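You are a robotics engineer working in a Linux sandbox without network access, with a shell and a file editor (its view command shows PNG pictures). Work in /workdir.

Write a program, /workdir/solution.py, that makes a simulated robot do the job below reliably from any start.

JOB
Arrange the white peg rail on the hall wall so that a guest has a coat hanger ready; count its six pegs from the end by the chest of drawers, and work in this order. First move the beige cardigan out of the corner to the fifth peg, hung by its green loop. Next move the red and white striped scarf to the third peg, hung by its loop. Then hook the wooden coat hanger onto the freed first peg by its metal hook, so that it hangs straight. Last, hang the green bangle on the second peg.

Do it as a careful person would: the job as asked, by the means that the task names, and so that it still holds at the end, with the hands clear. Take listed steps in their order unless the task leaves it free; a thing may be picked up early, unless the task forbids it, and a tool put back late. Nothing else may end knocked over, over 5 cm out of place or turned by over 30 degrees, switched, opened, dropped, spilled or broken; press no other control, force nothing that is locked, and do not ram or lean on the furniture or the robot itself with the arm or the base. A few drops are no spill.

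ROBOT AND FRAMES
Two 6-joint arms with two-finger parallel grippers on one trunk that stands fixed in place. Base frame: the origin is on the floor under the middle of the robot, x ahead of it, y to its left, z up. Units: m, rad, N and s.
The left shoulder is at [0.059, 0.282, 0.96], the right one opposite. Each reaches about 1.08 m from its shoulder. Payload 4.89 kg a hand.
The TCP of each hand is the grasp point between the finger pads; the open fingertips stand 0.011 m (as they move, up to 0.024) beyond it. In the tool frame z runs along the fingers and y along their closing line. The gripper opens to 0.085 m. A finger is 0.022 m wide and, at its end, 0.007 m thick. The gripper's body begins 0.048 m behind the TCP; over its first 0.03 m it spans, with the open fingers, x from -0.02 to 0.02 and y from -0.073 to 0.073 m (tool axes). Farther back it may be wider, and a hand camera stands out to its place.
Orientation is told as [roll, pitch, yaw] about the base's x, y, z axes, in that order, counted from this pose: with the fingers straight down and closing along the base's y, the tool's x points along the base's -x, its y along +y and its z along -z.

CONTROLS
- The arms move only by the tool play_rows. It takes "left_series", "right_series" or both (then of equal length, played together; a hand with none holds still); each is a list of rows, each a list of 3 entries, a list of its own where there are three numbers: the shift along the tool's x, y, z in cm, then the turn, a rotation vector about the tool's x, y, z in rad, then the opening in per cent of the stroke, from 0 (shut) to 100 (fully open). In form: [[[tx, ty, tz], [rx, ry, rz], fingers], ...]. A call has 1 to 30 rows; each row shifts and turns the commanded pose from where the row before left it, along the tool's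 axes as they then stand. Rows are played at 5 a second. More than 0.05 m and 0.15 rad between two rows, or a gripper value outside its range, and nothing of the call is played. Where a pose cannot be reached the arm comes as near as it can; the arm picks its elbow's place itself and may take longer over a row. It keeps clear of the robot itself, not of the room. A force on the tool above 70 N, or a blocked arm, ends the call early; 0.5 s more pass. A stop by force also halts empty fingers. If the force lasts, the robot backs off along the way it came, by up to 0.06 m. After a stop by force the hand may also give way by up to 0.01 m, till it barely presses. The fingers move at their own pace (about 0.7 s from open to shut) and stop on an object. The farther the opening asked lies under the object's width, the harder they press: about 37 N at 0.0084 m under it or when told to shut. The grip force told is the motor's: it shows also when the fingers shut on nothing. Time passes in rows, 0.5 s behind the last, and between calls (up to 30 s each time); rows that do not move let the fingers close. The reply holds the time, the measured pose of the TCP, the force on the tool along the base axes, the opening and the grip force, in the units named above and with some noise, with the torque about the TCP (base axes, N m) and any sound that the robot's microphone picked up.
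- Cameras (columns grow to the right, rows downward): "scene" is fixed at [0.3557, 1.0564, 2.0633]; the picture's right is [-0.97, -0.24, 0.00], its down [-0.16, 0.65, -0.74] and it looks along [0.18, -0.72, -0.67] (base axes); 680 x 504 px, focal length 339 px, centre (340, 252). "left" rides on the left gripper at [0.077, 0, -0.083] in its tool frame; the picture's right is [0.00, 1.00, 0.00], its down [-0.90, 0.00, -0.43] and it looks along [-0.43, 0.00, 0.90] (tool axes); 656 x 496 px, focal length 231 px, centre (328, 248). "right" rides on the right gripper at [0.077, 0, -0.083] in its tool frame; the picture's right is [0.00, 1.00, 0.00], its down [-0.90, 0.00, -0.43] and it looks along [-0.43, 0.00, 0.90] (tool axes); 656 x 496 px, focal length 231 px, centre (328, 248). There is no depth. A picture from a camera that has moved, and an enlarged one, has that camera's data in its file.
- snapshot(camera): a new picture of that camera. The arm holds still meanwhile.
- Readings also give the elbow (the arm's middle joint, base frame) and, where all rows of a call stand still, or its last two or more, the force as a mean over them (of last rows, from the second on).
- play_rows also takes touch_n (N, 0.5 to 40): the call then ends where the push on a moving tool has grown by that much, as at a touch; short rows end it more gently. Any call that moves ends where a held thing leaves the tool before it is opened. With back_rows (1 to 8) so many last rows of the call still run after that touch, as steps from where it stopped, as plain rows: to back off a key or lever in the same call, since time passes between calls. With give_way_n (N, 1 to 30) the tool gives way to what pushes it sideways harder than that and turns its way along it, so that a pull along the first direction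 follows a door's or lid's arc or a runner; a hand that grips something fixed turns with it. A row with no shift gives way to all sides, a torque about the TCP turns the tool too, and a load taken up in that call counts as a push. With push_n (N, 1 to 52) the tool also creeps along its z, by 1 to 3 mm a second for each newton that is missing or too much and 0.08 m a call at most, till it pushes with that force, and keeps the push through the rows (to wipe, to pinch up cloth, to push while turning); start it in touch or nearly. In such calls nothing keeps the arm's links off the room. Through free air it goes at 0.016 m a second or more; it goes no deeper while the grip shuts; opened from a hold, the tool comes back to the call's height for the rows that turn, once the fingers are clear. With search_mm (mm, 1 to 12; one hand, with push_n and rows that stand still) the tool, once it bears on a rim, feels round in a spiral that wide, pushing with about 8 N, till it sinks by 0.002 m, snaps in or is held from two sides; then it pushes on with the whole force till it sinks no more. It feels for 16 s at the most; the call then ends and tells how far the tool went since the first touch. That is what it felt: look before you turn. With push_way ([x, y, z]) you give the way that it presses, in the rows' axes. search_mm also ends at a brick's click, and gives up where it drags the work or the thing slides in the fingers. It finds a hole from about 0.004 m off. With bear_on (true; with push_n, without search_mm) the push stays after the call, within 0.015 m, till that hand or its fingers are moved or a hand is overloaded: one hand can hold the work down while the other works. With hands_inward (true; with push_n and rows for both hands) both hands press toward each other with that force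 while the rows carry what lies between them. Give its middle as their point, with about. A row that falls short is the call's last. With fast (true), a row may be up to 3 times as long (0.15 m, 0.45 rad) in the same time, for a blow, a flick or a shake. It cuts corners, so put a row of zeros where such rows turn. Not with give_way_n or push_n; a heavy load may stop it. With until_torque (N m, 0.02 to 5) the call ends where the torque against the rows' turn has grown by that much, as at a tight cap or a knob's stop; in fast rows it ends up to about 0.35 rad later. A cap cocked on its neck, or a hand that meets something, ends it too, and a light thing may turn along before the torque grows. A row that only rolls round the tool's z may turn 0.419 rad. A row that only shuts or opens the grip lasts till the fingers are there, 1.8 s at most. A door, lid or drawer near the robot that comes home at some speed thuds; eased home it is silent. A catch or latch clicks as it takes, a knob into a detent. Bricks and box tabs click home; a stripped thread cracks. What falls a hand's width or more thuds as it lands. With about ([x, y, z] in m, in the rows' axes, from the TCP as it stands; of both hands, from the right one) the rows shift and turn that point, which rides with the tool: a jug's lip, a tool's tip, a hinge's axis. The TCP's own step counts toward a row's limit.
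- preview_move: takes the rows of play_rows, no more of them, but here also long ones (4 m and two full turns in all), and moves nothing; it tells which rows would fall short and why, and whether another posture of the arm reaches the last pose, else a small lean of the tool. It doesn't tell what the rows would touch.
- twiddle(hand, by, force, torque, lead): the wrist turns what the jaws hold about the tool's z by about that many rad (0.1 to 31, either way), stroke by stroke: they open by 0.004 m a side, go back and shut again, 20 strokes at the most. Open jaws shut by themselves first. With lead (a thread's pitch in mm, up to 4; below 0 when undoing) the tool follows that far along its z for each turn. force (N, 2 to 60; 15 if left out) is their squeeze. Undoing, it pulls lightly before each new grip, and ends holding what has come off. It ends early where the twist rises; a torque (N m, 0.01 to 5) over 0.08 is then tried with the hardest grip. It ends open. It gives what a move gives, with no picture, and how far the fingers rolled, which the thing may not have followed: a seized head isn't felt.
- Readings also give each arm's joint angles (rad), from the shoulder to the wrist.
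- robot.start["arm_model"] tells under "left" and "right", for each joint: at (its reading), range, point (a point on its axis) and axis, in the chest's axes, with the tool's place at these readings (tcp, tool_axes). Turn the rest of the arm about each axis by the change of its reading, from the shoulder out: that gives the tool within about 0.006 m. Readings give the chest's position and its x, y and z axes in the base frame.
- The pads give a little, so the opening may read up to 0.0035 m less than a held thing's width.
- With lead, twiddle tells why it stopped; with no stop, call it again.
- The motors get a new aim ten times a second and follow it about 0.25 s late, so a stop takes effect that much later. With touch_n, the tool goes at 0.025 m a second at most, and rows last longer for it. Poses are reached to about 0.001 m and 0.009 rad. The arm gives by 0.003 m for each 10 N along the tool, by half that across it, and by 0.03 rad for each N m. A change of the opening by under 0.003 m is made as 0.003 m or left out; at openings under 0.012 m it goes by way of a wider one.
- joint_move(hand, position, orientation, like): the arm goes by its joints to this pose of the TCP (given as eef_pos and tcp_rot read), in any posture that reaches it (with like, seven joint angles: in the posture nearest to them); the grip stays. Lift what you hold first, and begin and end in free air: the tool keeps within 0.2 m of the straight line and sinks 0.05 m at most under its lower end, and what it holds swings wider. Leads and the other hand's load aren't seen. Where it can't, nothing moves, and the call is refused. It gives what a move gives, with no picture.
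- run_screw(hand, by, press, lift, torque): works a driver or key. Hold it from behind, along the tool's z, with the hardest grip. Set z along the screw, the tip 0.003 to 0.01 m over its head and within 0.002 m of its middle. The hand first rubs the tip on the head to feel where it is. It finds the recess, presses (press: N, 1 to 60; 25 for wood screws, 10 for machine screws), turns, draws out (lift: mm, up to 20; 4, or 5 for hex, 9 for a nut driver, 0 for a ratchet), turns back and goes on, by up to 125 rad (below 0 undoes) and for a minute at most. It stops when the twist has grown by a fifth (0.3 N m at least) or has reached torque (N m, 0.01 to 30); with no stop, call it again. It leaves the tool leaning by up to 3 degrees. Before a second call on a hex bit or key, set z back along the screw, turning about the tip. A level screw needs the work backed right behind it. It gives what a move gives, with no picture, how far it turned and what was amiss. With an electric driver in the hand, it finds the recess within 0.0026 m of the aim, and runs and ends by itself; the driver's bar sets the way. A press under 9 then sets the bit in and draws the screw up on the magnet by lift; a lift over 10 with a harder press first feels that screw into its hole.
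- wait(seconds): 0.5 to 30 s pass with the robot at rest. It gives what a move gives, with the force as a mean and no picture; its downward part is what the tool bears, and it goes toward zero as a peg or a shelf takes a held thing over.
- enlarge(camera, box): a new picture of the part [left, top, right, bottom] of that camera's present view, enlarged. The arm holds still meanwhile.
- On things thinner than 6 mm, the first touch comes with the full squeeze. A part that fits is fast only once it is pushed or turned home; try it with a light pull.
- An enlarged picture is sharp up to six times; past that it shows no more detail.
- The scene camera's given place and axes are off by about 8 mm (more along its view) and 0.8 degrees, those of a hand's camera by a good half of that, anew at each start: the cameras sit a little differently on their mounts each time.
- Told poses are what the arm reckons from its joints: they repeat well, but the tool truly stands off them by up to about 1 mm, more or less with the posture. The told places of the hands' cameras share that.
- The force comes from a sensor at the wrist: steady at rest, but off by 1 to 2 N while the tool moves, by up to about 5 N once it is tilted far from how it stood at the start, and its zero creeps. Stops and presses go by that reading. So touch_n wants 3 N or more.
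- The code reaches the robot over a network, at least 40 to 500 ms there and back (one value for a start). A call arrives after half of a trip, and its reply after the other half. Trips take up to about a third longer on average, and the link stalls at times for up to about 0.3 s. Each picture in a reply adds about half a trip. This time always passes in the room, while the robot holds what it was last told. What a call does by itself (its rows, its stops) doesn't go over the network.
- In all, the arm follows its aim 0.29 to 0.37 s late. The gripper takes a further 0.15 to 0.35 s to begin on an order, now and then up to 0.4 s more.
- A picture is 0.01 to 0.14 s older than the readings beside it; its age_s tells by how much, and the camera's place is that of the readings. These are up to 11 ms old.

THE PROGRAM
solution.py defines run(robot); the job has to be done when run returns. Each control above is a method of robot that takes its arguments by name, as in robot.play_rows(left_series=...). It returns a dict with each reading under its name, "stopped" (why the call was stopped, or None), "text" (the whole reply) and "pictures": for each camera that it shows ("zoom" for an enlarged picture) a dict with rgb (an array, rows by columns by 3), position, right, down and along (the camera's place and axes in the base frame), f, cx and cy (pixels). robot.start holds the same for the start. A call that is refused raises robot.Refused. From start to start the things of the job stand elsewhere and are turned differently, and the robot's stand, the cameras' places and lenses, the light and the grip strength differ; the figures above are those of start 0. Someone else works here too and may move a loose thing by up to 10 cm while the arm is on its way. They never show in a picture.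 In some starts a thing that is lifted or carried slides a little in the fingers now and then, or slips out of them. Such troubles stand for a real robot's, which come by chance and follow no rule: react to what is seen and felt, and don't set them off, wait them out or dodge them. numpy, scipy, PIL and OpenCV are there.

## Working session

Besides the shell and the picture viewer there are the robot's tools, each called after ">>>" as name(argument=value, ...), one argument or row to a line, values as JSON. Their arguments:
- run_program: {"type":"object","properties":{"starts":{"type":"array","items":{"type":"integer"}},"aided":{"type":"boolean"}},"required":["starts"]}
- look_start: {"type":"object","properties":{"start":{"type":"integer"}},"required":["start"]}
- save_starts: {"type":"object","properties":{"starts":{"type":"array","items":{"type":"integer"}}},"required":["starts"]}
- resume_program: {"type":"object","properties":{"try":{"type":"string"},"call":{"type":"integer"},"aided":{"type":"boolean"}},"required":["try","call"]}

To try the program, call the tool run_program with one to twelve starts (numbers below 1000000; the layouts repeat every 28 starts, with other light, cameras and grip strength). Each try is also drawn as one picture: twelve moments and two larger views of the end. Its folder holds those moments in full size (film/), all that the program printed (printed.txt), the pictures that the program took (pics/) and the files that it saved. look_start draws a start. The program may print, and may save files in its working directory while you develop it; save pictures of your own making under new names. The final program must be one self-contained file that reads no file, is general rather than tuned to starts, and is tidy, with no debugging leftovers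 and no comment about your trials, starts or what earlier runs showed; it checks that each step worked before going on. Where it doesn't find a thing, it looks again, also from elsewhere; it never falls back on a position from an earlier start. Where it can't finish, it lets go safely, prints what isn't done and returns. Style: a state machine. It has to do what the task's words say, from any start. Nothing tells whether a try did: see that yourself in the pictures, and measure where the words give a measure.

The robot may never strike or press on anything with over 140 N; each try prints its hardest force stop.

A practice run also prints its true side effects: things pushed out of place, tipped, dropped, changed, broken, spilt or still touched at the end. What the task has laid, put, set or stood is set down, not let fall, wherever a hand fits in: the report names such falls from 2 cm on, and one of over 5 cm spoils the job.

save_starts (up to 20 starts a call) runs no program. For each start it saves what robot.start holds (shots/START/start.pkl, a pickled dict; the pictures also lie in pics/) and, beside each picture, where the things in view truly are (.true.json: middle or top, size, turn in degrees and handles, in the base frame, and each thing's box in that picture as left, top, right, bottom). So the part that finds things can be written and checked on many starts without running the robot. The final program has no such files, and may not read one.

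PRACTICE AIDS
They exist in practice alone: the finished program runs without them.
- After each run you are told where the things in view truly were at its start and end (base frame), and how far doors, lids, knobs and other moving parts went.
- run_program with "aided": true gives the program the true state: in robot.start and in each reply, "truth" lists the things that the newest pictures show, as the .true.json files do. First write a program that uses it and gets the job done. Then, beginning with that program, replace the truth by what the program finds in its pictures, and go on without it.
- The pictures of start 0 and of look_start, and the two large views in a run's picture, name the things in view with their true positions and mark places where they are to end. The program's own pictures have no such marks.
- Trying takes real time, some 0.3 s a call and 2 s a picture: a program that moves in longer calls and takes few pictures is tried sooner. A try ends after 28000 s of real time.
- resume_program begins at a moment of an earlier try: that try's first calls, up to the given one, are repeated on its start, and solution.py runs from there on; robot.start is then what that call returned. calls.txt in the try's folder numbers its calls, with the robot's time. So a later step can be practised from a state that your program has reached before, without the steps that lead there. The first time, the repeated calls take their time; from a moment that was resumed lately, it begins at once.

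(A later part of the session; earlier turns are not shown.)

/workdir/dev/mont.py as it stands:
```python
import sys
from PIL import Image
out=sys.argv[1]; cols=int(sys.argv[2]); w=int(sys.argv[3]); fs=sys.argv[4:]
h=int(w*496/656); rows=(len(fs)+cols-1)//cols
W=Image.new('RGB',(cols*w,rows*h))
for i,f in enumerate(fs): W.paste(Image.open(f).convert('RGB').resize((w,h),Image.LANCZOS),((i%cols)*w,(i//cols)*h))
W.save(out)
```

View /workdir/pics/a.png

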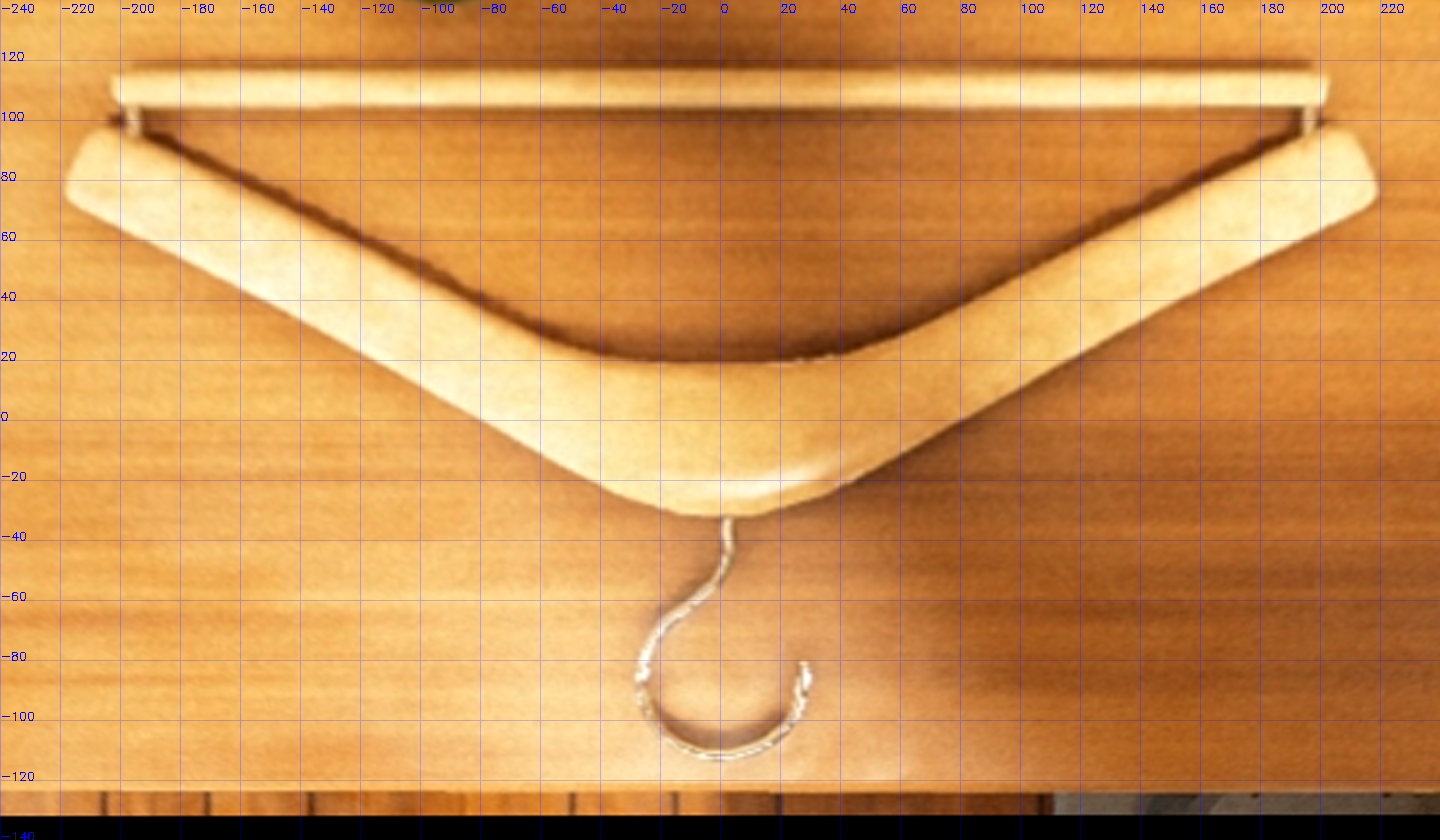

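View /workdir/pics/b.png

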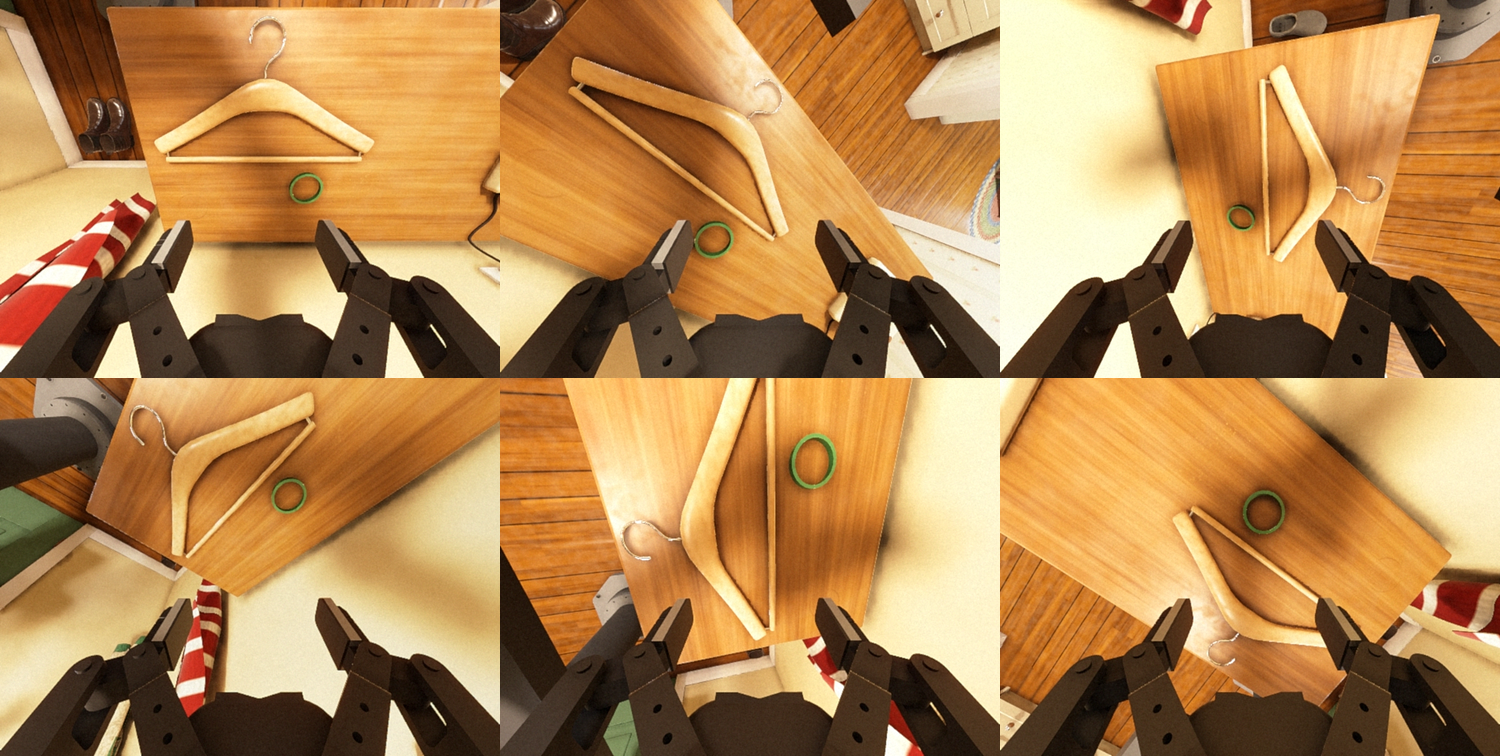

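```bash
mkdir -p /workdir/src && cd /workdir && cat > src/a_base.py <<'E'
"""Arrange the hall peg rail: cardigan to peg 5, scarf to peg 3, hanger on peg 1, bangle on peg 2.

The robot faces the wall, so the pegs point along -x and are counted along -y. Places are in the
base frame and in metres; mm() marks measures given in millimetres. A pose is (position, axes).
"""
from collections import Counter, namedtuple

import cv2
import numpy as np
from scipy import ndimage
from scipy.optimize import least_squares
from scipy.spatial.transform import Rotation

X, Y, Z = np.eye(3)


def mm(*values):
    return np.array(values, float) / 1000


def unit(v):
    return v / np.linalg.norm(v, axis=-1, keepdims=True)


def turn(vector):
    return Rotation.from_rotvec(vector).as_matrix()


def turn_between(a, b):
    """The rotation vector, in the axes a, that takes them to the axes b."""
    return Rotation.from_matrix(a.T @ b).as_rotvec()


def about(axis, degrees):
    return turn(axis * np.radians(degrees))


def tool_axes(z, x):
    return np.column_stack([x, np.cross(z, x), z])


DOWN = tool_axes(-Z, -X)


def facing_wall(yaw=0, pitch=0, roll=0):
    """Tool axes that point at the wall, the camera below; a positive pitch points down."""
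    return about(Z, yaw) @ about(Y, pitch) @ about(X, roll) @ tool_axes(X, -Z)


def backed(pose, distance):
    """The pose drawn back along the fingers."""
    return pose[0] - distance * pose[1][:, 2], pose[1]


def shifted(pose, shift):
    return pose[0] + shift, pose[1]


def fingertip(opening):
    """How far the fingertips stand beyond the TCP at this opening."""
    return np.sqrt(0.057 ** 2 - (opening / 2 - 0.0055) ** 2) - 0.0327


class Setback(Exception):
    """A step did not work."""


E
cat > src/b_arm.py <<'E'
# ---------------------------------------------------------------------------------------- arms

Posture = namedtuple("Posture", "stretch roll zero_roll wrist forearm_end")


class Arm:
    """One arm with its gripper and its camera. Both arms share the dict of readings."""

    STROKE = 0.085
    MAX_STRETCH = 0.8155
    MAX_ROLL = np.radians(166)

    def __init__(self, robot, name, readings):
        self.robot, self.name, self.readings = robot, name, readings
        self.side = 1 if name == "left" else -1
        self.base = np.array([0.06, 0.42 * self.side, 0.96])
        self.asked = self.STROKE
        self.mount_error = np.zeros(6)

    def read(self, what):
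        return np.array(self.readings[f"{self.name}_{what}"])

    @property
    def pose(self):
        return self.read("eef_pos"), Rotation.from_euler("xyz", self.read("tcp_rot")).as_matrix() @ DOWN

    @property
    def opening(self):
        return float(self.read("opening"))

    def posture(self, pose):
        """How the arm stands for this pose of the tool."""
        position, axes = pose
        wrist = position - 0.242 * axes[:, 2]
        x, y, _ = wrist - self.base
        azimuth = np.arctan2(y, x) + self.side * np.arcsin(min(1, 0.134 / np.hypot(x, y)))
        across = np.array([-np.sin(azimuth), np.cos(azimuth), 0])
        zero_roll = unit(np.cross(across, axes[:, 2]))
        forearm_end = wrist + 0.1 * zero_roll + self.side * 0.134 * across
        roll = np.arctan2(-zero_roll @ axes[:, 1], zero_roll @ axes[:, 0])
        return Posture(np.linalg.norm(forearm_end - self.base), roll, zero_roll, wrist, forearm_end)

    def reaches(self, *poses):
        return all(0.2 < p.stretch < self.MAX_STRETCH and abs(p.roll) < self.MAX_ROLL
                   for p in map(self.posture, poses))

    def play(self, rows, **options):
        """Play rows; False if they were stopped."""
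        for first in range(0, len(rows), 30):
            series = {f"{self.name}_series": rows[first:first + 30]}
            self.readings.update(self.robot.play_rows(**series, **options))
            if self.readings["stopped"]:
                return False
        return True

    def row(self, shift=(0, 0, 0), rotation=(0, 0, 0)):
        return [[100 * float(s) for s in shift], [float(r) for r in rotation], 100 * self.asked / self.STROKE]

    def rows(self, poses, speed):
        position, axes = self.pose
        rows = []
        for target, target_axes in poses:
            shift, rotation = target - position, turn_between(axes, target_axes)
            count = int(max(np.linalg.norm(shift), 0.32 * np.linalg.norm(rotation)) / (0.2 * speed)) + 1
            for _ in range(count):
                rows.append(self.row(axes.T @ shift / count, rotation / count))
                axes = axes @ turn(rotation / count)
            position = target
        return rows

    def is_at(self, pose, within=0.004):
        position, axes = self.pose
        return np.linalg.norm(pose[0] - position) < within and np.linalg.norm(turn_between(axes, pose[1])) < 0.05

    def move(self, *poses, speed=0.22):
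        """Go in straight lines through free air."""
        if not self.play(self.rows(poses, speed)) or not self.is_at(poses[-1], 0.015):
            raise Setback(f"the {self.name} arm did not get through: {self.readings['stopped'] or 'out of reach'}")

    def feel(self, *poses, touch=5, speed=0.025):
        """Go slowly and stop at a touch; True if the last pose was reached."""
        self.play(self.rows(poses, speed), touch_n=touch)
        return self.is_at(poses[-1])

    def sweep(self, start, *poses):
        """Close-set poses along a long way, with the wrist rolling within its range."""
        way = []
        for end in poses:
            first, last = self.posture(start).roll, self.posture(end).roll
            tip = np.arccos(np.clip(start[1][:, 2] @ end[1][:, 2], -1, 1))
            count = int(max(np.linalg.norm(end[0] - start[0]) / 0.04, np.hypot(last - first, tip) / 0.11)) + 1
            for t in np.arange(1, count + 1) / count:
                position = (1 - t) * start[0] + t * end[0]
                z = unit((1 - t) * start[1][:, 2] + t * end[1][:, 2])
                zero_roll = self.posture((position, tool_axes(z, z))).zero_roll
                way.append((position, tool_axes(z, turn(z * ((1 - t) * first + t * last)) @ zero_roll)))
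            start = end
        return way

    def travel(self, *poses):
        self.move(*self.sweep(self.pose, *poses))

    def grip(self, opening):
        self.asked = opening
        self.play([self.row()])

    def force(self, pose=None):
        """The force on the tool at rest, after a small step to the pose if one is given."""
        self.play((self.rows([pose], 0.02) if pose else []) + [self.row()] * 3)
        return self.read("force")

    def settle(self, depth):
        """Lower what is held in small steps until something bears it; False if nothing does."""
        start, free = self.pose, self.force()
        return any((self.force(shifted(start, -step * Z)) - free)[2] > 1.6 + self.load
                   for step in np.arange(0.002, depth, 0.002))


E
cat > dev/m1.py <<'E'
import pickle
from PIL import Image
def truth(r): return {t['name']:t for t in r['truth']}
def run(robot):
    rd=dict(robot.start); L,R=Arm(robot,'left',rd),Arm(robot,'right',rd); T=truth(rd)
    P1=np.array(T['left peg rail hook']['top']); P1[1]=round((P1[1]-.0425)/.05)*.05+.0425
    peg=lambda k,*d: P1-(k-1)*.125*Y+mm(*d)
    def st(a,n,tag):
        t=truth(rd).get(n); p,A=a.pose; c=np.array(t.get('handles',[t['centre']])[0])
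        print(tag,'p',np.round((p-P1)*1000).astype(int),'F',a.read('force'),'op',round(a.opening*1000,1),'| c',np.round((c-P1)*1000).astype(int),'inhand',np.round((c-p)@A*1000).astype(int),t['yaw'],t['tilt'],(rd['stopped'] or '')[20:60])
    def snap(a,name): 
        P=robot.snapshot(camera=a.name)['pictures'][a.name]; Image.fromarray(P['rgb']).save(name+'.png'); pickle.dump({'pic':P,'last':{k:v for k,v in rd.items() if k!='pictures'}},open(name+'.pkl','wb'))
    L.travel((np.array([.52,.08,1.6]),facing_wall())); R.travel((np.array([.42,-.36,1.3]),facing_wall(0,60)),(np.array([.52,-.25,1.6]),facing_wall())); snap(L,'l'); snap(R,'r')
    # cardigan
    a=R; n='cardigan'; g=(peg(6,-8,-4,-78),facing_wall(-13,-4)); A=facing_wall(-13,14)
    a.travel(backed(g,.14)); a.move(backed(g,.07)); a.feel(g,touch=8); a.grip(0); st(a,n,'grip')
    a.feel((peg(6,-6,-8,-69),A),(peg(6,-80,-9,-67),A),touch=10); st(a,n,'out')
    if rd['stopped']: return
    a.move((peg(5,-80,-9,-67),A),speed=.07); st(a,n,'over'); snap(a,'c_held'); snap(L,'c_obs')
    a.feel((peg(5,2,-9,-68),A)); st(a,n,'on'); a.feel((peg(5,0,-5,-71),A)); a.load=3; ok=a.settle(.024); st(a,n,f'down {ok}')
    if not ok: return
    a.grip(.085); a.feel(backed(a.pose,.05)); a.move(backed(g,.13)[:1]+(facing_wall(-13),) if 0 else (peg(5,-170,10,-10),facing_wall(-5))); st(a,n,'away'); snap(a,'c_done')
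    # scarf
    n='scarf'
    def spose(a,k,x,y,z): return peg(k,-34+x,13*a.side+y,-28+z),facing_wall(-22*a.side,-6)
    a=min((L,R),key=lambda a:max(a.posture(spose(a,k,0,0,0)).stretch for k in(1,3)))
    R.travel((np.array([.45,-.33,1.5]),facing_wall()))
    if a is R: L.travel((np.array([.45,.4,1.5]),facing_wall()))
    g=spose(a,1,0,0,0); a.travel(backed(g,.14)); a.move(backed(g,.07)); a.feel(g); a.grip(0); st(a,n,a.name+' grip')
    ok=a.feel(spose(a,1,-10,1,14),spose(a,1,-70,3,18),touch=7); st(a,n,'out')
    if not ok: return
    a.move(spose(a,3,-70,3,18),speed=.07); st(a,n,'over'); snap(a,'s_held')
    a.feel(spose(a,3,-18,3,17),spose(a,3,-6,0,8)); st(a,n,'on'); a.load=1; ok=a.settle(.024); st(a,n,f'down {ok}')
    if not ok: return
    a.grip(.085); a.feel(backed(a.pose,.06)); a.move(backed(a.pose,.08)); st(a,n,'away'); snap(a,'s_done')
    R.travel((np.array([.45,-.33,1.5]),facing_wall(25)))
    # hanger
    a=L; n='wooden hanger'; over=(np.array([.5,.5,1.2]),DOWN)
    a.travel((np.array([.48,.3,1.45]),facing_wall()),(peg(1,-230,420,-360),facing_wall(0,105))); snap(a,'table')
    def pick(point,axes,opening,width,name):
        a.asked=opening; a.travel((point+.12*Z,axes)); snap(a,name+'_hover'); a.move((point+(fingertip(opening)+.02)*Z,axes),speed=.1)
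        a.feel((point+(fingertip(opening)-.008)*Z,axes),touch=4,speed=.008); st(a,n,f'touch {(a.pose[0][2]-fingertip(opening))*1000:.1f}')
        a.move((point+(fingertip(width)+.0015)*Z,axes)); a.grip(0); st(a,n,'grip'); a.move(shifted(a.pose,.04*Z),speed=.06); st(a,n,'lift'); snap(a,name+'_lift'); a.move(shifted(a.pose,.14*Z),speed=.12)
    t=truth(rd)[n]; H=about(Z,t['yaw']); gh=mm(-72,-15.2,0); point=np.array(t['centre'])+H@gh; point[2]=.8
    for s in (1,-1):
        G=tool_axes(-Z,s*about(Z,28)@X)
        if a.reaches((point,H@G)): break
    pick(point,H@G,.06,.035,'h')
    def hpose(x,y,z,tilt):
        H=about(X,tilt)@np.column_stack([-Y,Z,-X]); return peg(1,x,y,z)+H@(gh+mm(0,0,17.5)-mm(.5,86.5,0)),H@G
    pre=hpose(-110,0,-4,26); mid=np.array([.47,.42,1.02]); zr=a.posture((mid,DOWN)).zero_roll
    a.travel((mid,a.pose[1]) if a.reaches((mid,a.pose[1])) else (mid,tool_axes(-Z,turn(-Z*a.posture(a.pose).roll)@zr)),(mid+.1*Z,tool_axes(-Z,turn(-Z*a.posture(pre).roll)@zr)),backed(pre,.1),pre); st(a,n,'pre'); snap(a,'h_held'); snap(R,'h_obs')
    ok=a.feel(hpose(-12,0,-6,26),hpose(31,0,-22,26)); st(a,n,'on')
    if not ok: return
    a.feel(*[hpose(31,0,-22,t) for t in (20,13,6,0)]); st(a,n,'level'); a.load=.5; ok=a.settle(.024); st(a,n,f'down {ok}'); snap(R,'h_obs2')
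    if not ok: return
    a.grip(.055); a.feel(backed(a.pose,.04)); a.move(backed(a.pose,.12),speed=.1); a.travel((peg(1,-230,0,30),facing_wall(0,15))); st(a,n,'away'); st(a,'scarf','scarf'); snap(a,'h_done')
    # bangle
    n='bangle'; a.travel((np.array([.48,.3,1.45]),facing_wall()),(peg(1,-230,420,-360),facing_wall(0,105))); snap(a,'table2')
    c=np.array(truth(rd)[n]['centre']); A=tool_axes(-Z,Y); point=c-.034*A[:,1]; point[2]=.8
    pick(point,A,.03,.005,'b')
    def bpose(x,y,z,yaw):
        A=facing_wall(yaw,yaw/6,120); return peg(2,x,y,z)-A@mm(0,34,19.8),A
    yaw=next((y for y in range(0,-32,-4) if a.reaches(bpose(-14,0,-22,y),bpose(-28,0,-10,y))),-28)
    a.travel(backed(bpose(-100,0,-6,yaw),.1),bpose(-100,0,-6,yaw)); st(a,n,f'pre {yaw}'); snap(a,'b_held'); snap(R,'b_obs')
    ok=a.feel(bpose(-28,0,-10,yaw),bpose(-14,0,-22,yaw)); st(a,n,'on')
    if not ok: return
    a.load=0; ok=a.settle(.024); st(a,n,f'down {ok}')
    if not ok: return
    a.grip(.02); a.feel(backed(a.pose,.05)); a.move(backed(a.pose,.1)); st(a,n,'away'); snap(a,'b_done'); snap(R,'end')
E
cat src/a_base.py src/b_arm.py dev/m1.py > solution.py
```

```text
(no output)
```

>>> run_program(
  starts=[14],
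  aided=true,
)

```text
start 14: the program crashed; ended at 111 s after 50 calls; force stops 0; side effects: none; picture: runs/023_start14/film.png
truly, at the start (base frame, m): cardigan middle [0.851, -0.61, 1.118], turned 86.0 degrees; fifth peg rail hook top [0.896, -0.457, 1.563], turned -90.0 degrees; scarf middle [0.883, 0.032, 1.116], turned -90.0 degrees; third peg rail hook top [0.896, -0.207, 1.563], turned -90.0 degrees; wooden hanger middle [0.583, 0.406, 0.807], turned 94.0 degrees; left peg rail hook top [0.896, 0.043, 1.563], turned -90.0 degrees; bangle middle [0.785, 0.499, 0.806], turned 46.0 degrees; second peg rail hook top [0.896, -0.082, 1.563], turned -90.0 degrees
truly, at the end (base frame, m): cardigan middle [0.85, -0.48, 1.118], turned 83.0 degrees; fifth peg rail hook top [0.896, -0.457, 1.563], turned -90.0 degrees; scarf middle [0.872, -0.213, 1.117], turned -90.0 degrees; third peg rail hook top [0.896, -0.207, 1.563], turned -90.0 degrees; wooden hanger middle [0.581, 0.405, 0.807], turned 94.0 degrees; left peg rail hook top [0.896, 0.043, 1.563], turned -90.0 degrees; bangle middle [0.785, 0.499, 0.806], turned 46.0 degrees; second peg rail hook top [0.896, -0.082, 1.563], turned -90.0 degrees
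grip p [  -7 -628  -79] F [ 1.9 -0.3 -0.9] op 77.5 | c [   8 -632  -65] inhand [-13   0  17] 85.0 93 
out p [ -80 -634  -66] F [ 2.8  0.6 -5.2] op 77.2 | c [ -68 -636  -54] inhand [-15   1   9] 83.0 90 
over p [ -79 -509  -67] F [ 2.1 -1.  -5.5] op 77.2 | c [ -67 -511  -55] inhand [-15   0   9] 83.0 90 
on p [   1 -509  -67] F [ 2.4  0.  -5.5] op 77.2 | c [  14 -511  -55] inhand [-15   0  10] 83.0 90 
down True p [  -1 -505  -75] F [ 2.5  0.6 -0.6] op 77.2 | c [  11 -508  -63] inhand [-15   0   9] 82.0 90 
away p [-170 -489  -11] F [ 4.   0.1 -1.8] op 85.3 | c [  11 -505  -64] inhand [ 55   1 182] 83.0 91 
right grip p [-34 -13 -27] F [ 2.4  0.8 -1.1] op 58.0 | c [-53   8 -83] inhand [ 55  27 -16] -90.0 103 
out p [-104  -10  -11] F [ 3.3  1.1 -2.9] op 58.0 | c [-123   11  -67] inhand [ 55  27 -16] -90.0 103 
over p [-105 -261  -10] F [ 2.5  0.6 -3.3] op 57.3 | c [-124 -240  -69] inhand [ 57  27 -16] -90.0 103 
on p [ -41 -263  -20] F [ 2.6  1.1 -3.3] op 57.3 | c [ -60 -242  -79] inhand [ 58  27 -16] -90.0 102 
down True p [ -40 -262  -21] F [6.2 2.6 5.3] op 57.3 | c [ -60 -241  -80] inhand [ 57  28 -16] -90.0 102 
away p [-170 -315  -39] F [ 3.4  0.8 -1.7] op 84.9 | c [ -60 -241  -80] inhand [ 53  29 125] -90.0 102 
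touch 799.9 p [-292  293 -744] F [0.2 0.  0.4] op 60.5 | c [-313  364 -756] inhand [71 20 11] 94.0 0 eft hand): the force on the tool changed
grip p [-293  293 -739] F [ 0.   0.1 -0.3] op 37.2 | c [-313  364 -756] inhand [70 21 17] 94.0 0 
Traceback (most recent call last):
  File "solution.py", line 233, in run
    pick(point,H@G,.06,.035,'h')
    ~~~~^^^^^^^^^^^^^^^^^^^^^^^^
  File "solution.py", line 228, in pick
    a.move((point+(fingertip(width)+.0015)*Z,axes)); a.grip(0); st(a,n,'grip'); a.move(shifted(a.pose,.04*Z),speed=.06); st(a,n,'lift'); snap(a,name+'_lift'); a.move(shifted(a.pose,.14*Z),speed=.12)
                                                                                ~~~~~~^^^^^^^^^^^^^^^^^^^^^^^^^^^^^^^^^
  File "solution.py", line 145, in move
    raise Setback(f"the {self.name} arm did not get through: {self.readings['stopped'] or 'out of reach'}")
<run_path>.Setback: the left arm did not get through: stopped in row 4 (left hand): the held thing left the tool; the commanded pose is now the measured one
```

```bash
cd /workdir && python - <<'E'
s=open('dev/m1.py').read()
s=s.replace("""    t=truth(rd)[n]; H=about(Z,t['yaw']); gh=mm(-72,-15.2,0); point=np.array(t['centre'])+H@gh; point[2]=.8
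    for s in (1,-1):
        G=tool_axes(-Z,s*about(Z,28)@X)
        if a.reaches((point,H@G)): break
    pick(point,H@G,.06,.035,'h')
""","""    for attempt in range(3):
        t=truth(rd)[n]; H=about(Z,t['yaw']); gh=mm(-72,-15.2,0); point=np.array(t['centre'])+H@gh; point[2]=.8
        for s in (1,-1):
            G=tool_axes(-Z,s*about(Z,28)@X)
            if a.reaches((point,H@G)): break
        try: pick(point,H@G,.06,.035,'h'); break
        except Setback as e: st(a,n,'LOST'); a.force()
""")
s=s.replace("""    c=np.array(truth(rd)[n]['centre']); A=tool_axes(-Z,Y); point=c-.034*A[:,1]; point[2]=.8
    pick(point,A,.03,.005,'b')
""","""    for attempt in range(3):
        c=np.array(truth(rd)[n]['centre']); A=tool_axes(-Z,Y); point=c-.034*A[:,1]; point[2]=.8
        try: pick(point,A,.03,.005,'b'); break
        except Setback as e: st(a,n,'LOST'); a.force()
""")
s=s.replace("        print(tag,'p'","        if n in('wooden hanger','bangle') or tag in('on','away','scarf'): print(tag,'p'")
open('dev/m1.py','w').write(s)
E
cat src/a_base.py src/b_arm.py dev/m1.py > solution.py
```

```text
(no output)
```

>>> run_program(
  starts=[14,9],
  aided=true,
)

```text
start 14: the program crashed; ended at 191 s after 85 calls; force stops 0; side effects: bangle tipped; picture: runs/024_start14/film.png
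truly, at the start (base frame, m): cardigan middle [0.851, -0.61, 1.118], turned 86.0 degrees; fifth peg rail hook top [0.896, -0.457, 1.563], turned -90.0 degrees; scarf middle [0.883, 0.032, 1.116], turned -90.0 degrees; third peg rail hook top [0.896, -0.207, 1.563], turned -90.0 degrees; wooden hanger middle [0.583, 0.406, 0.807], turned 94.0 degrees; left peg rail hook top [0.896, 0.043, 1.563], turned -90.0 degrees; bangle middle [0.785, 0.499, 0.806], turned 46.0 degrees; second peg rail hook top [0.896, -0.082, 1.563], turned -90.0 degrees
truly, at the end (base frame, m): cardigan middle [0.85, -0.488, 1.117], turned 82.0 degrees; fifth peg rail hook top [0.896, -0.457, 1.563], turned -90.0 degrees; scarf middle [0.872, -0.214, 1.117], turned -90.0 degrees; third peg rail hook top [0.896, -0.207, 1.563], turned -90.0 degrees; wooden hanger middle [0.92, 0.04, 1.446], turned -89.0 degrees; left peg rail hook top [0.896, 0.043, 1.563], turned -90.0 degrees; bangle middle [0.872, 0.212, 0.806], turned 106.0 degrees; second peg rail hook top [0.896, -0.082, 1.563], turned -90.0 degrees
90  -10] F [ 2.9  0.3 -1.1] op 85.3 | c [  12 -507  -62] inhand [ 52   0 183] 82.0 89 
on p [ -40 -262  -20] F [ 2.4  0.4 -2.7] op 58.0 | c [ -61 -242  -74] inhand [ 52  27 -17] -89.0 103 
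away p [-168 -314  -44] F [ 3.9  1.1 -1.6] op 84.9 | c [ -60 -241  -81] inhand [ 50  27 123] -90.0 102 
touch 799.8 p [-293  293 -744] F [ 0.6 -0.2  0.6] op 60.5 | c [-313  364 -756] inhand [71 21 11] 94.0 0 eft hand): the force on the tool changed
grip p [-292  293 -738] F [-0.5 -0.1 -0.3] op 37.2 | c [-313  364 -756] inhand [71 21 17] 94.0 0 
lift p [-293  292 -699] F [-0.2  0.3 -1.8] op 37.2 | c [-313  364 -716] inhand [71 21 17] 94.0 0 
pre p [-130  108  -63] F [ 1.6 -1.4 -0.6] op 37.2 | c [-112   38  -81] inhand [70 21 18] -90.0 90 
on p [ 14 111 -81] F [ 0.3 -0.5 -0.6] op 37.2 | c [ 31  40 -99] inhand [71 21 17] -90.0 90 
level p [  14   72 -124] F [ 1.5 -1.4 -0.5] op 37.2 | c [  27    2 -109] inhand [68 20 13] -90.0 91 
down True p [  13   72 -131] F [ 2.7 -3.5  5.1] op 37.2 | c [  26    1 -116] inhand [69 20 13] -89.0 91 
away p [-229   -1   30] F [ 1.4 -0.5  0.6] op 55.2 | c [  24   -3 -117] inhand [ 74  -2 283] -89.0 90 
scarf p [-229   -1   30] F [ 1.4 -0.5  0.6] op 55.2 | c [ -60 -241  -81] inhand [  61 -240  192] -90.0 102 
touch 799.8 p [-145  457 -740] F [0.1 0.2 0.8] op 30.1 | c [-111  456 -757] inhand [ 0 34 17] 46.0 0 eft hand): the force on the tool changed
grip p [-145  457 -738] F [ 0.1  0.8 -0.1] op 9.3 | c [-113  458 -757] inhand [ 1 32 19] 47.0 0 
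lift p [-146  456 -697] F [ 0.1  0.2 -0.9] op 9.3 | c [-113  456 -716] inhand [ 0 33 19] 47.0 0 
Traceback (most recent call last):
  File "solution.py", line 254, in run
    a.travel(backed(bpose(-100,0,-6,yaw),.1),bpose(-100,0,-6,yaw)); st(a,n,f'pre {yaw}'); snap(a,'b_held'); snap(R,'b_obs')
    ~~~~~~~~^^^^^^^^^^^^^^^^^^^^^^^^^^^^^^^^^^^^^^^^^^^^^^^^^^^^^^
  File "solution.py", line 168, in travel
    self.move(*self.sweep(self.pose, *poses))
    ~~~~~~~~~^^^^^^^^^^^^^^^^^^^^^^^^^^^^^^^^
  File "solution.py", line 145, in move
    raise Setback(f"the {self.name} arm did not get through: {self.readings['stopped'] or 'out of reach'}")
<run_path>.Setback: the left arm did not get through: stopped in row 10 (left hand): the held thing left the tool; the commanded pose is now the measured one

start 9: the program ran to its end; ended at 208 s after 96 calls; force stops 0; side effects: bangle tipped; picture: runs/024_start9/film.png
truly, at the start (base frame, m): cardigan middle [0.801, -0.46, 1.118], turned 86.0 degrees; fifth peg rail hook top [0.846, -0.307, 1.563], turned -90.0 degrees; scarf middle [0.833, 0.182, 1.116], turned -90.0 degrees; third peg rail hook top [0.846, -0.057, 1.563], turned -90.0 degrees; wooden hanger middle [0.553, 0.502, 0.807], turned 95.0 degrees; left peg rail hook top [0.846, 0.193, 1.563], turned -90.0 degrees; bangle middle [0.789, 0.622, 0.806], turned -4.0 degrees; second peg rail hook top [0.846, 0.068, 1.563], turned -90.0 degrees
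truly, at the end (base frame, m): cardigan middle [0.8, -0.339, 1.117], turned 82.0 degrees; fifth peg rail hook top [0.846, -0.307, 1.563], turned -90.0 degrees; scarf middle [0.831, -0.065, 1.115], turned -90.0 degrees; third peg rail hook top [0.846, -0.057, 1.563], turned -90.0 degrees; wooden hanger middle [0.876, 0.19, 1.446], turned -87.0 degrees; left peg rail hook top [0.846, 0.193, 1.563], turned -90.0 degrees; bangle middle [0.834, 0.068, 1.531], turned -84.0 degrees; second peg rail hook top [0.846, 0.068, 1.563], turned -90.0 degrees
on p [   2 -509  -67] F [-2.5 -1.7 -5.3] op 77.2 | c [  15 -512  -55] inhand [-15   0  10] 82.0 89 ight hand): the force on the tool change
away p [-170 -490  -10] F [-0.2 -1.9  0.4] op 85.0 | c [  12 -508  -63] inhand [ 54   0 183] 82.0 89 
on p [ -40 -237  -20] F [ 1.2 -0.7 -2.4] op 59.3 | c [ -57 -242  -75] inhand [ 53 -11 -20] -90.0 103 
away p [-169 -184  -42] F [ 1.6 -1.6 -0.3] op 84.6 | c [ -55 -242  -83] inhand [ 54 -11 122] -90.0 104 
touch 800.2 p [-271  238 -744] F [-0.8  0.1  0.3] op 60.1 | c [-293  310 -756] inhand [72 21 12] 95.0 0 eft hand): the force on the tool changed
grip p [-272  239 -739] F [-0.9  0.3  0.1] op 37.1 | c [-293  310 -756] inhand [70 21 17] 95.0 0 
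lift p [-273  239 -699] F [-0.3  0.3 -1.1] op 37.1 | c [-293  310 -716] inhand [70 21 17] 95.0 0 
pre p [-128  108  -63] F [ 1.7 -0.4 -2.8] op 37.1 | c [-105   37  -81] inhand [70 20 22] -85.0 93 
on p [ 13 110 -82] F [ 0.3  0.3 -2.5] op 37.1 | c [ 34  39 -99] inhand [70 19 21] -87.0 93 
level p [  13   73 -124] F [ 1.4  0.5 -2.6] op 37.1 | c [  34    1 -109] inhand [70 20 21] -87.0 91 
down True p [  12   73 -132] F [ 1.6 -1.7  3.1] op 37.1 | c [  33    1 -116] inhand [71 19 20] -87.0 92 
away p [-230   -1   30] F [ 1.4 -0.6 -1. ] op 55.4 | c [  30   -3 -117] inhand [ 75  -3 289] -87.0 90 
scarf p [-230   -1   30] F [ 1.4 -0.6 -1. ] op 55.4 | c [ -55 -242  -83] inhand [  65 -242  197] -90.0 104 
touch 799.8 p [ -90  430 -740] F [-0.3  0.7  1.6] op 30.4 | c [ -57  430 -757] inhand [ 0 33 17] -4.0 0 eft hand): the force on the tool changed
grip p [ -92  430 -738] F [-0.5  0.1  0.6] op 9.4 | c [ -59  430 -757] inhand [ 0 33 19] -5.0 0 
lift p [ -91  430 -697] F [-0.3 -0.2 -0.1] op 9.4 | c [ -59  430 -717] inhand [ 0 32 20] -5.0 0 
pre 0 p [-123 -108  -35] F [ 1.6  0.  -0.9] op 9.4 | c [-103 -124   -7] inhand [ 0 32 20] -90.0 90 
on p [ -33 -109  -52] F [ 1.5 -0.1 -1.9] op 9.4 | c [ -14 -126  -24] inhand [-1 32 19] -90.0 90 
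down True p [ -34 -109  -58] F [ 2.5 -1.5  3.7] op 9.4 | c [ -14 -126  -29] inhand [ 0 33 20] -90.0 90 
away p [-182 -109  -61] F [ 1.9  0.4 -1.5] op 20.3 | c [ -12 -125  -32] inhand [  1  32 171] -84.0 83
```

View /workdir/runs/024_start9/film.png

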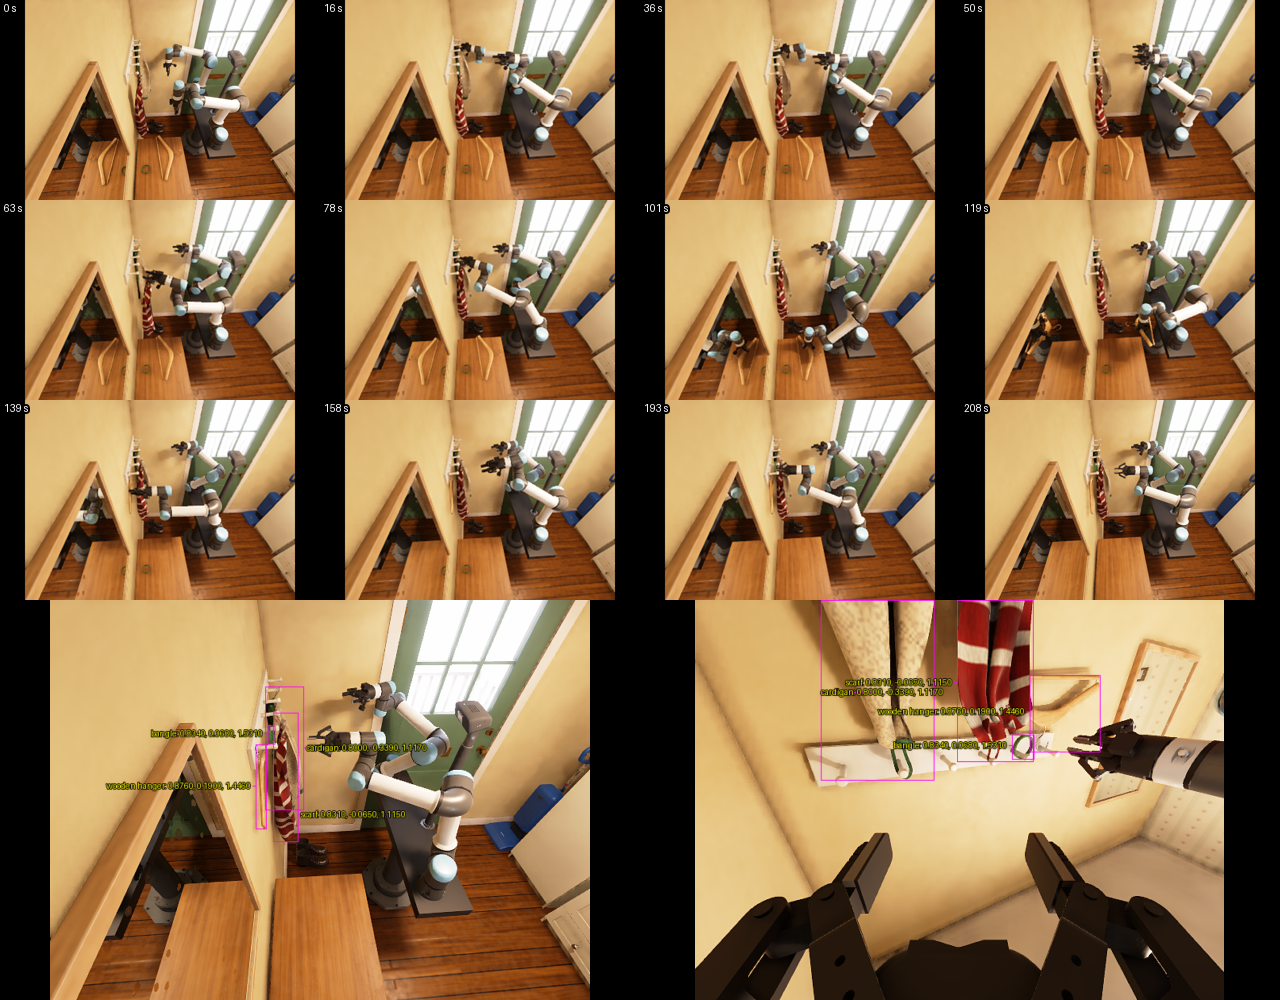

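```bash
cd /workdir/runs/024_start9 && python ../../dev/mont.py ../../pics/a.png 4 400 {c_obs,c_done,s_held,s_done,table,h_hover,h_lift,h_held,h_obs,h_done,table2,b_hover,b_lift,b_held,b_done,end}.png
```

```text
(no output)
```

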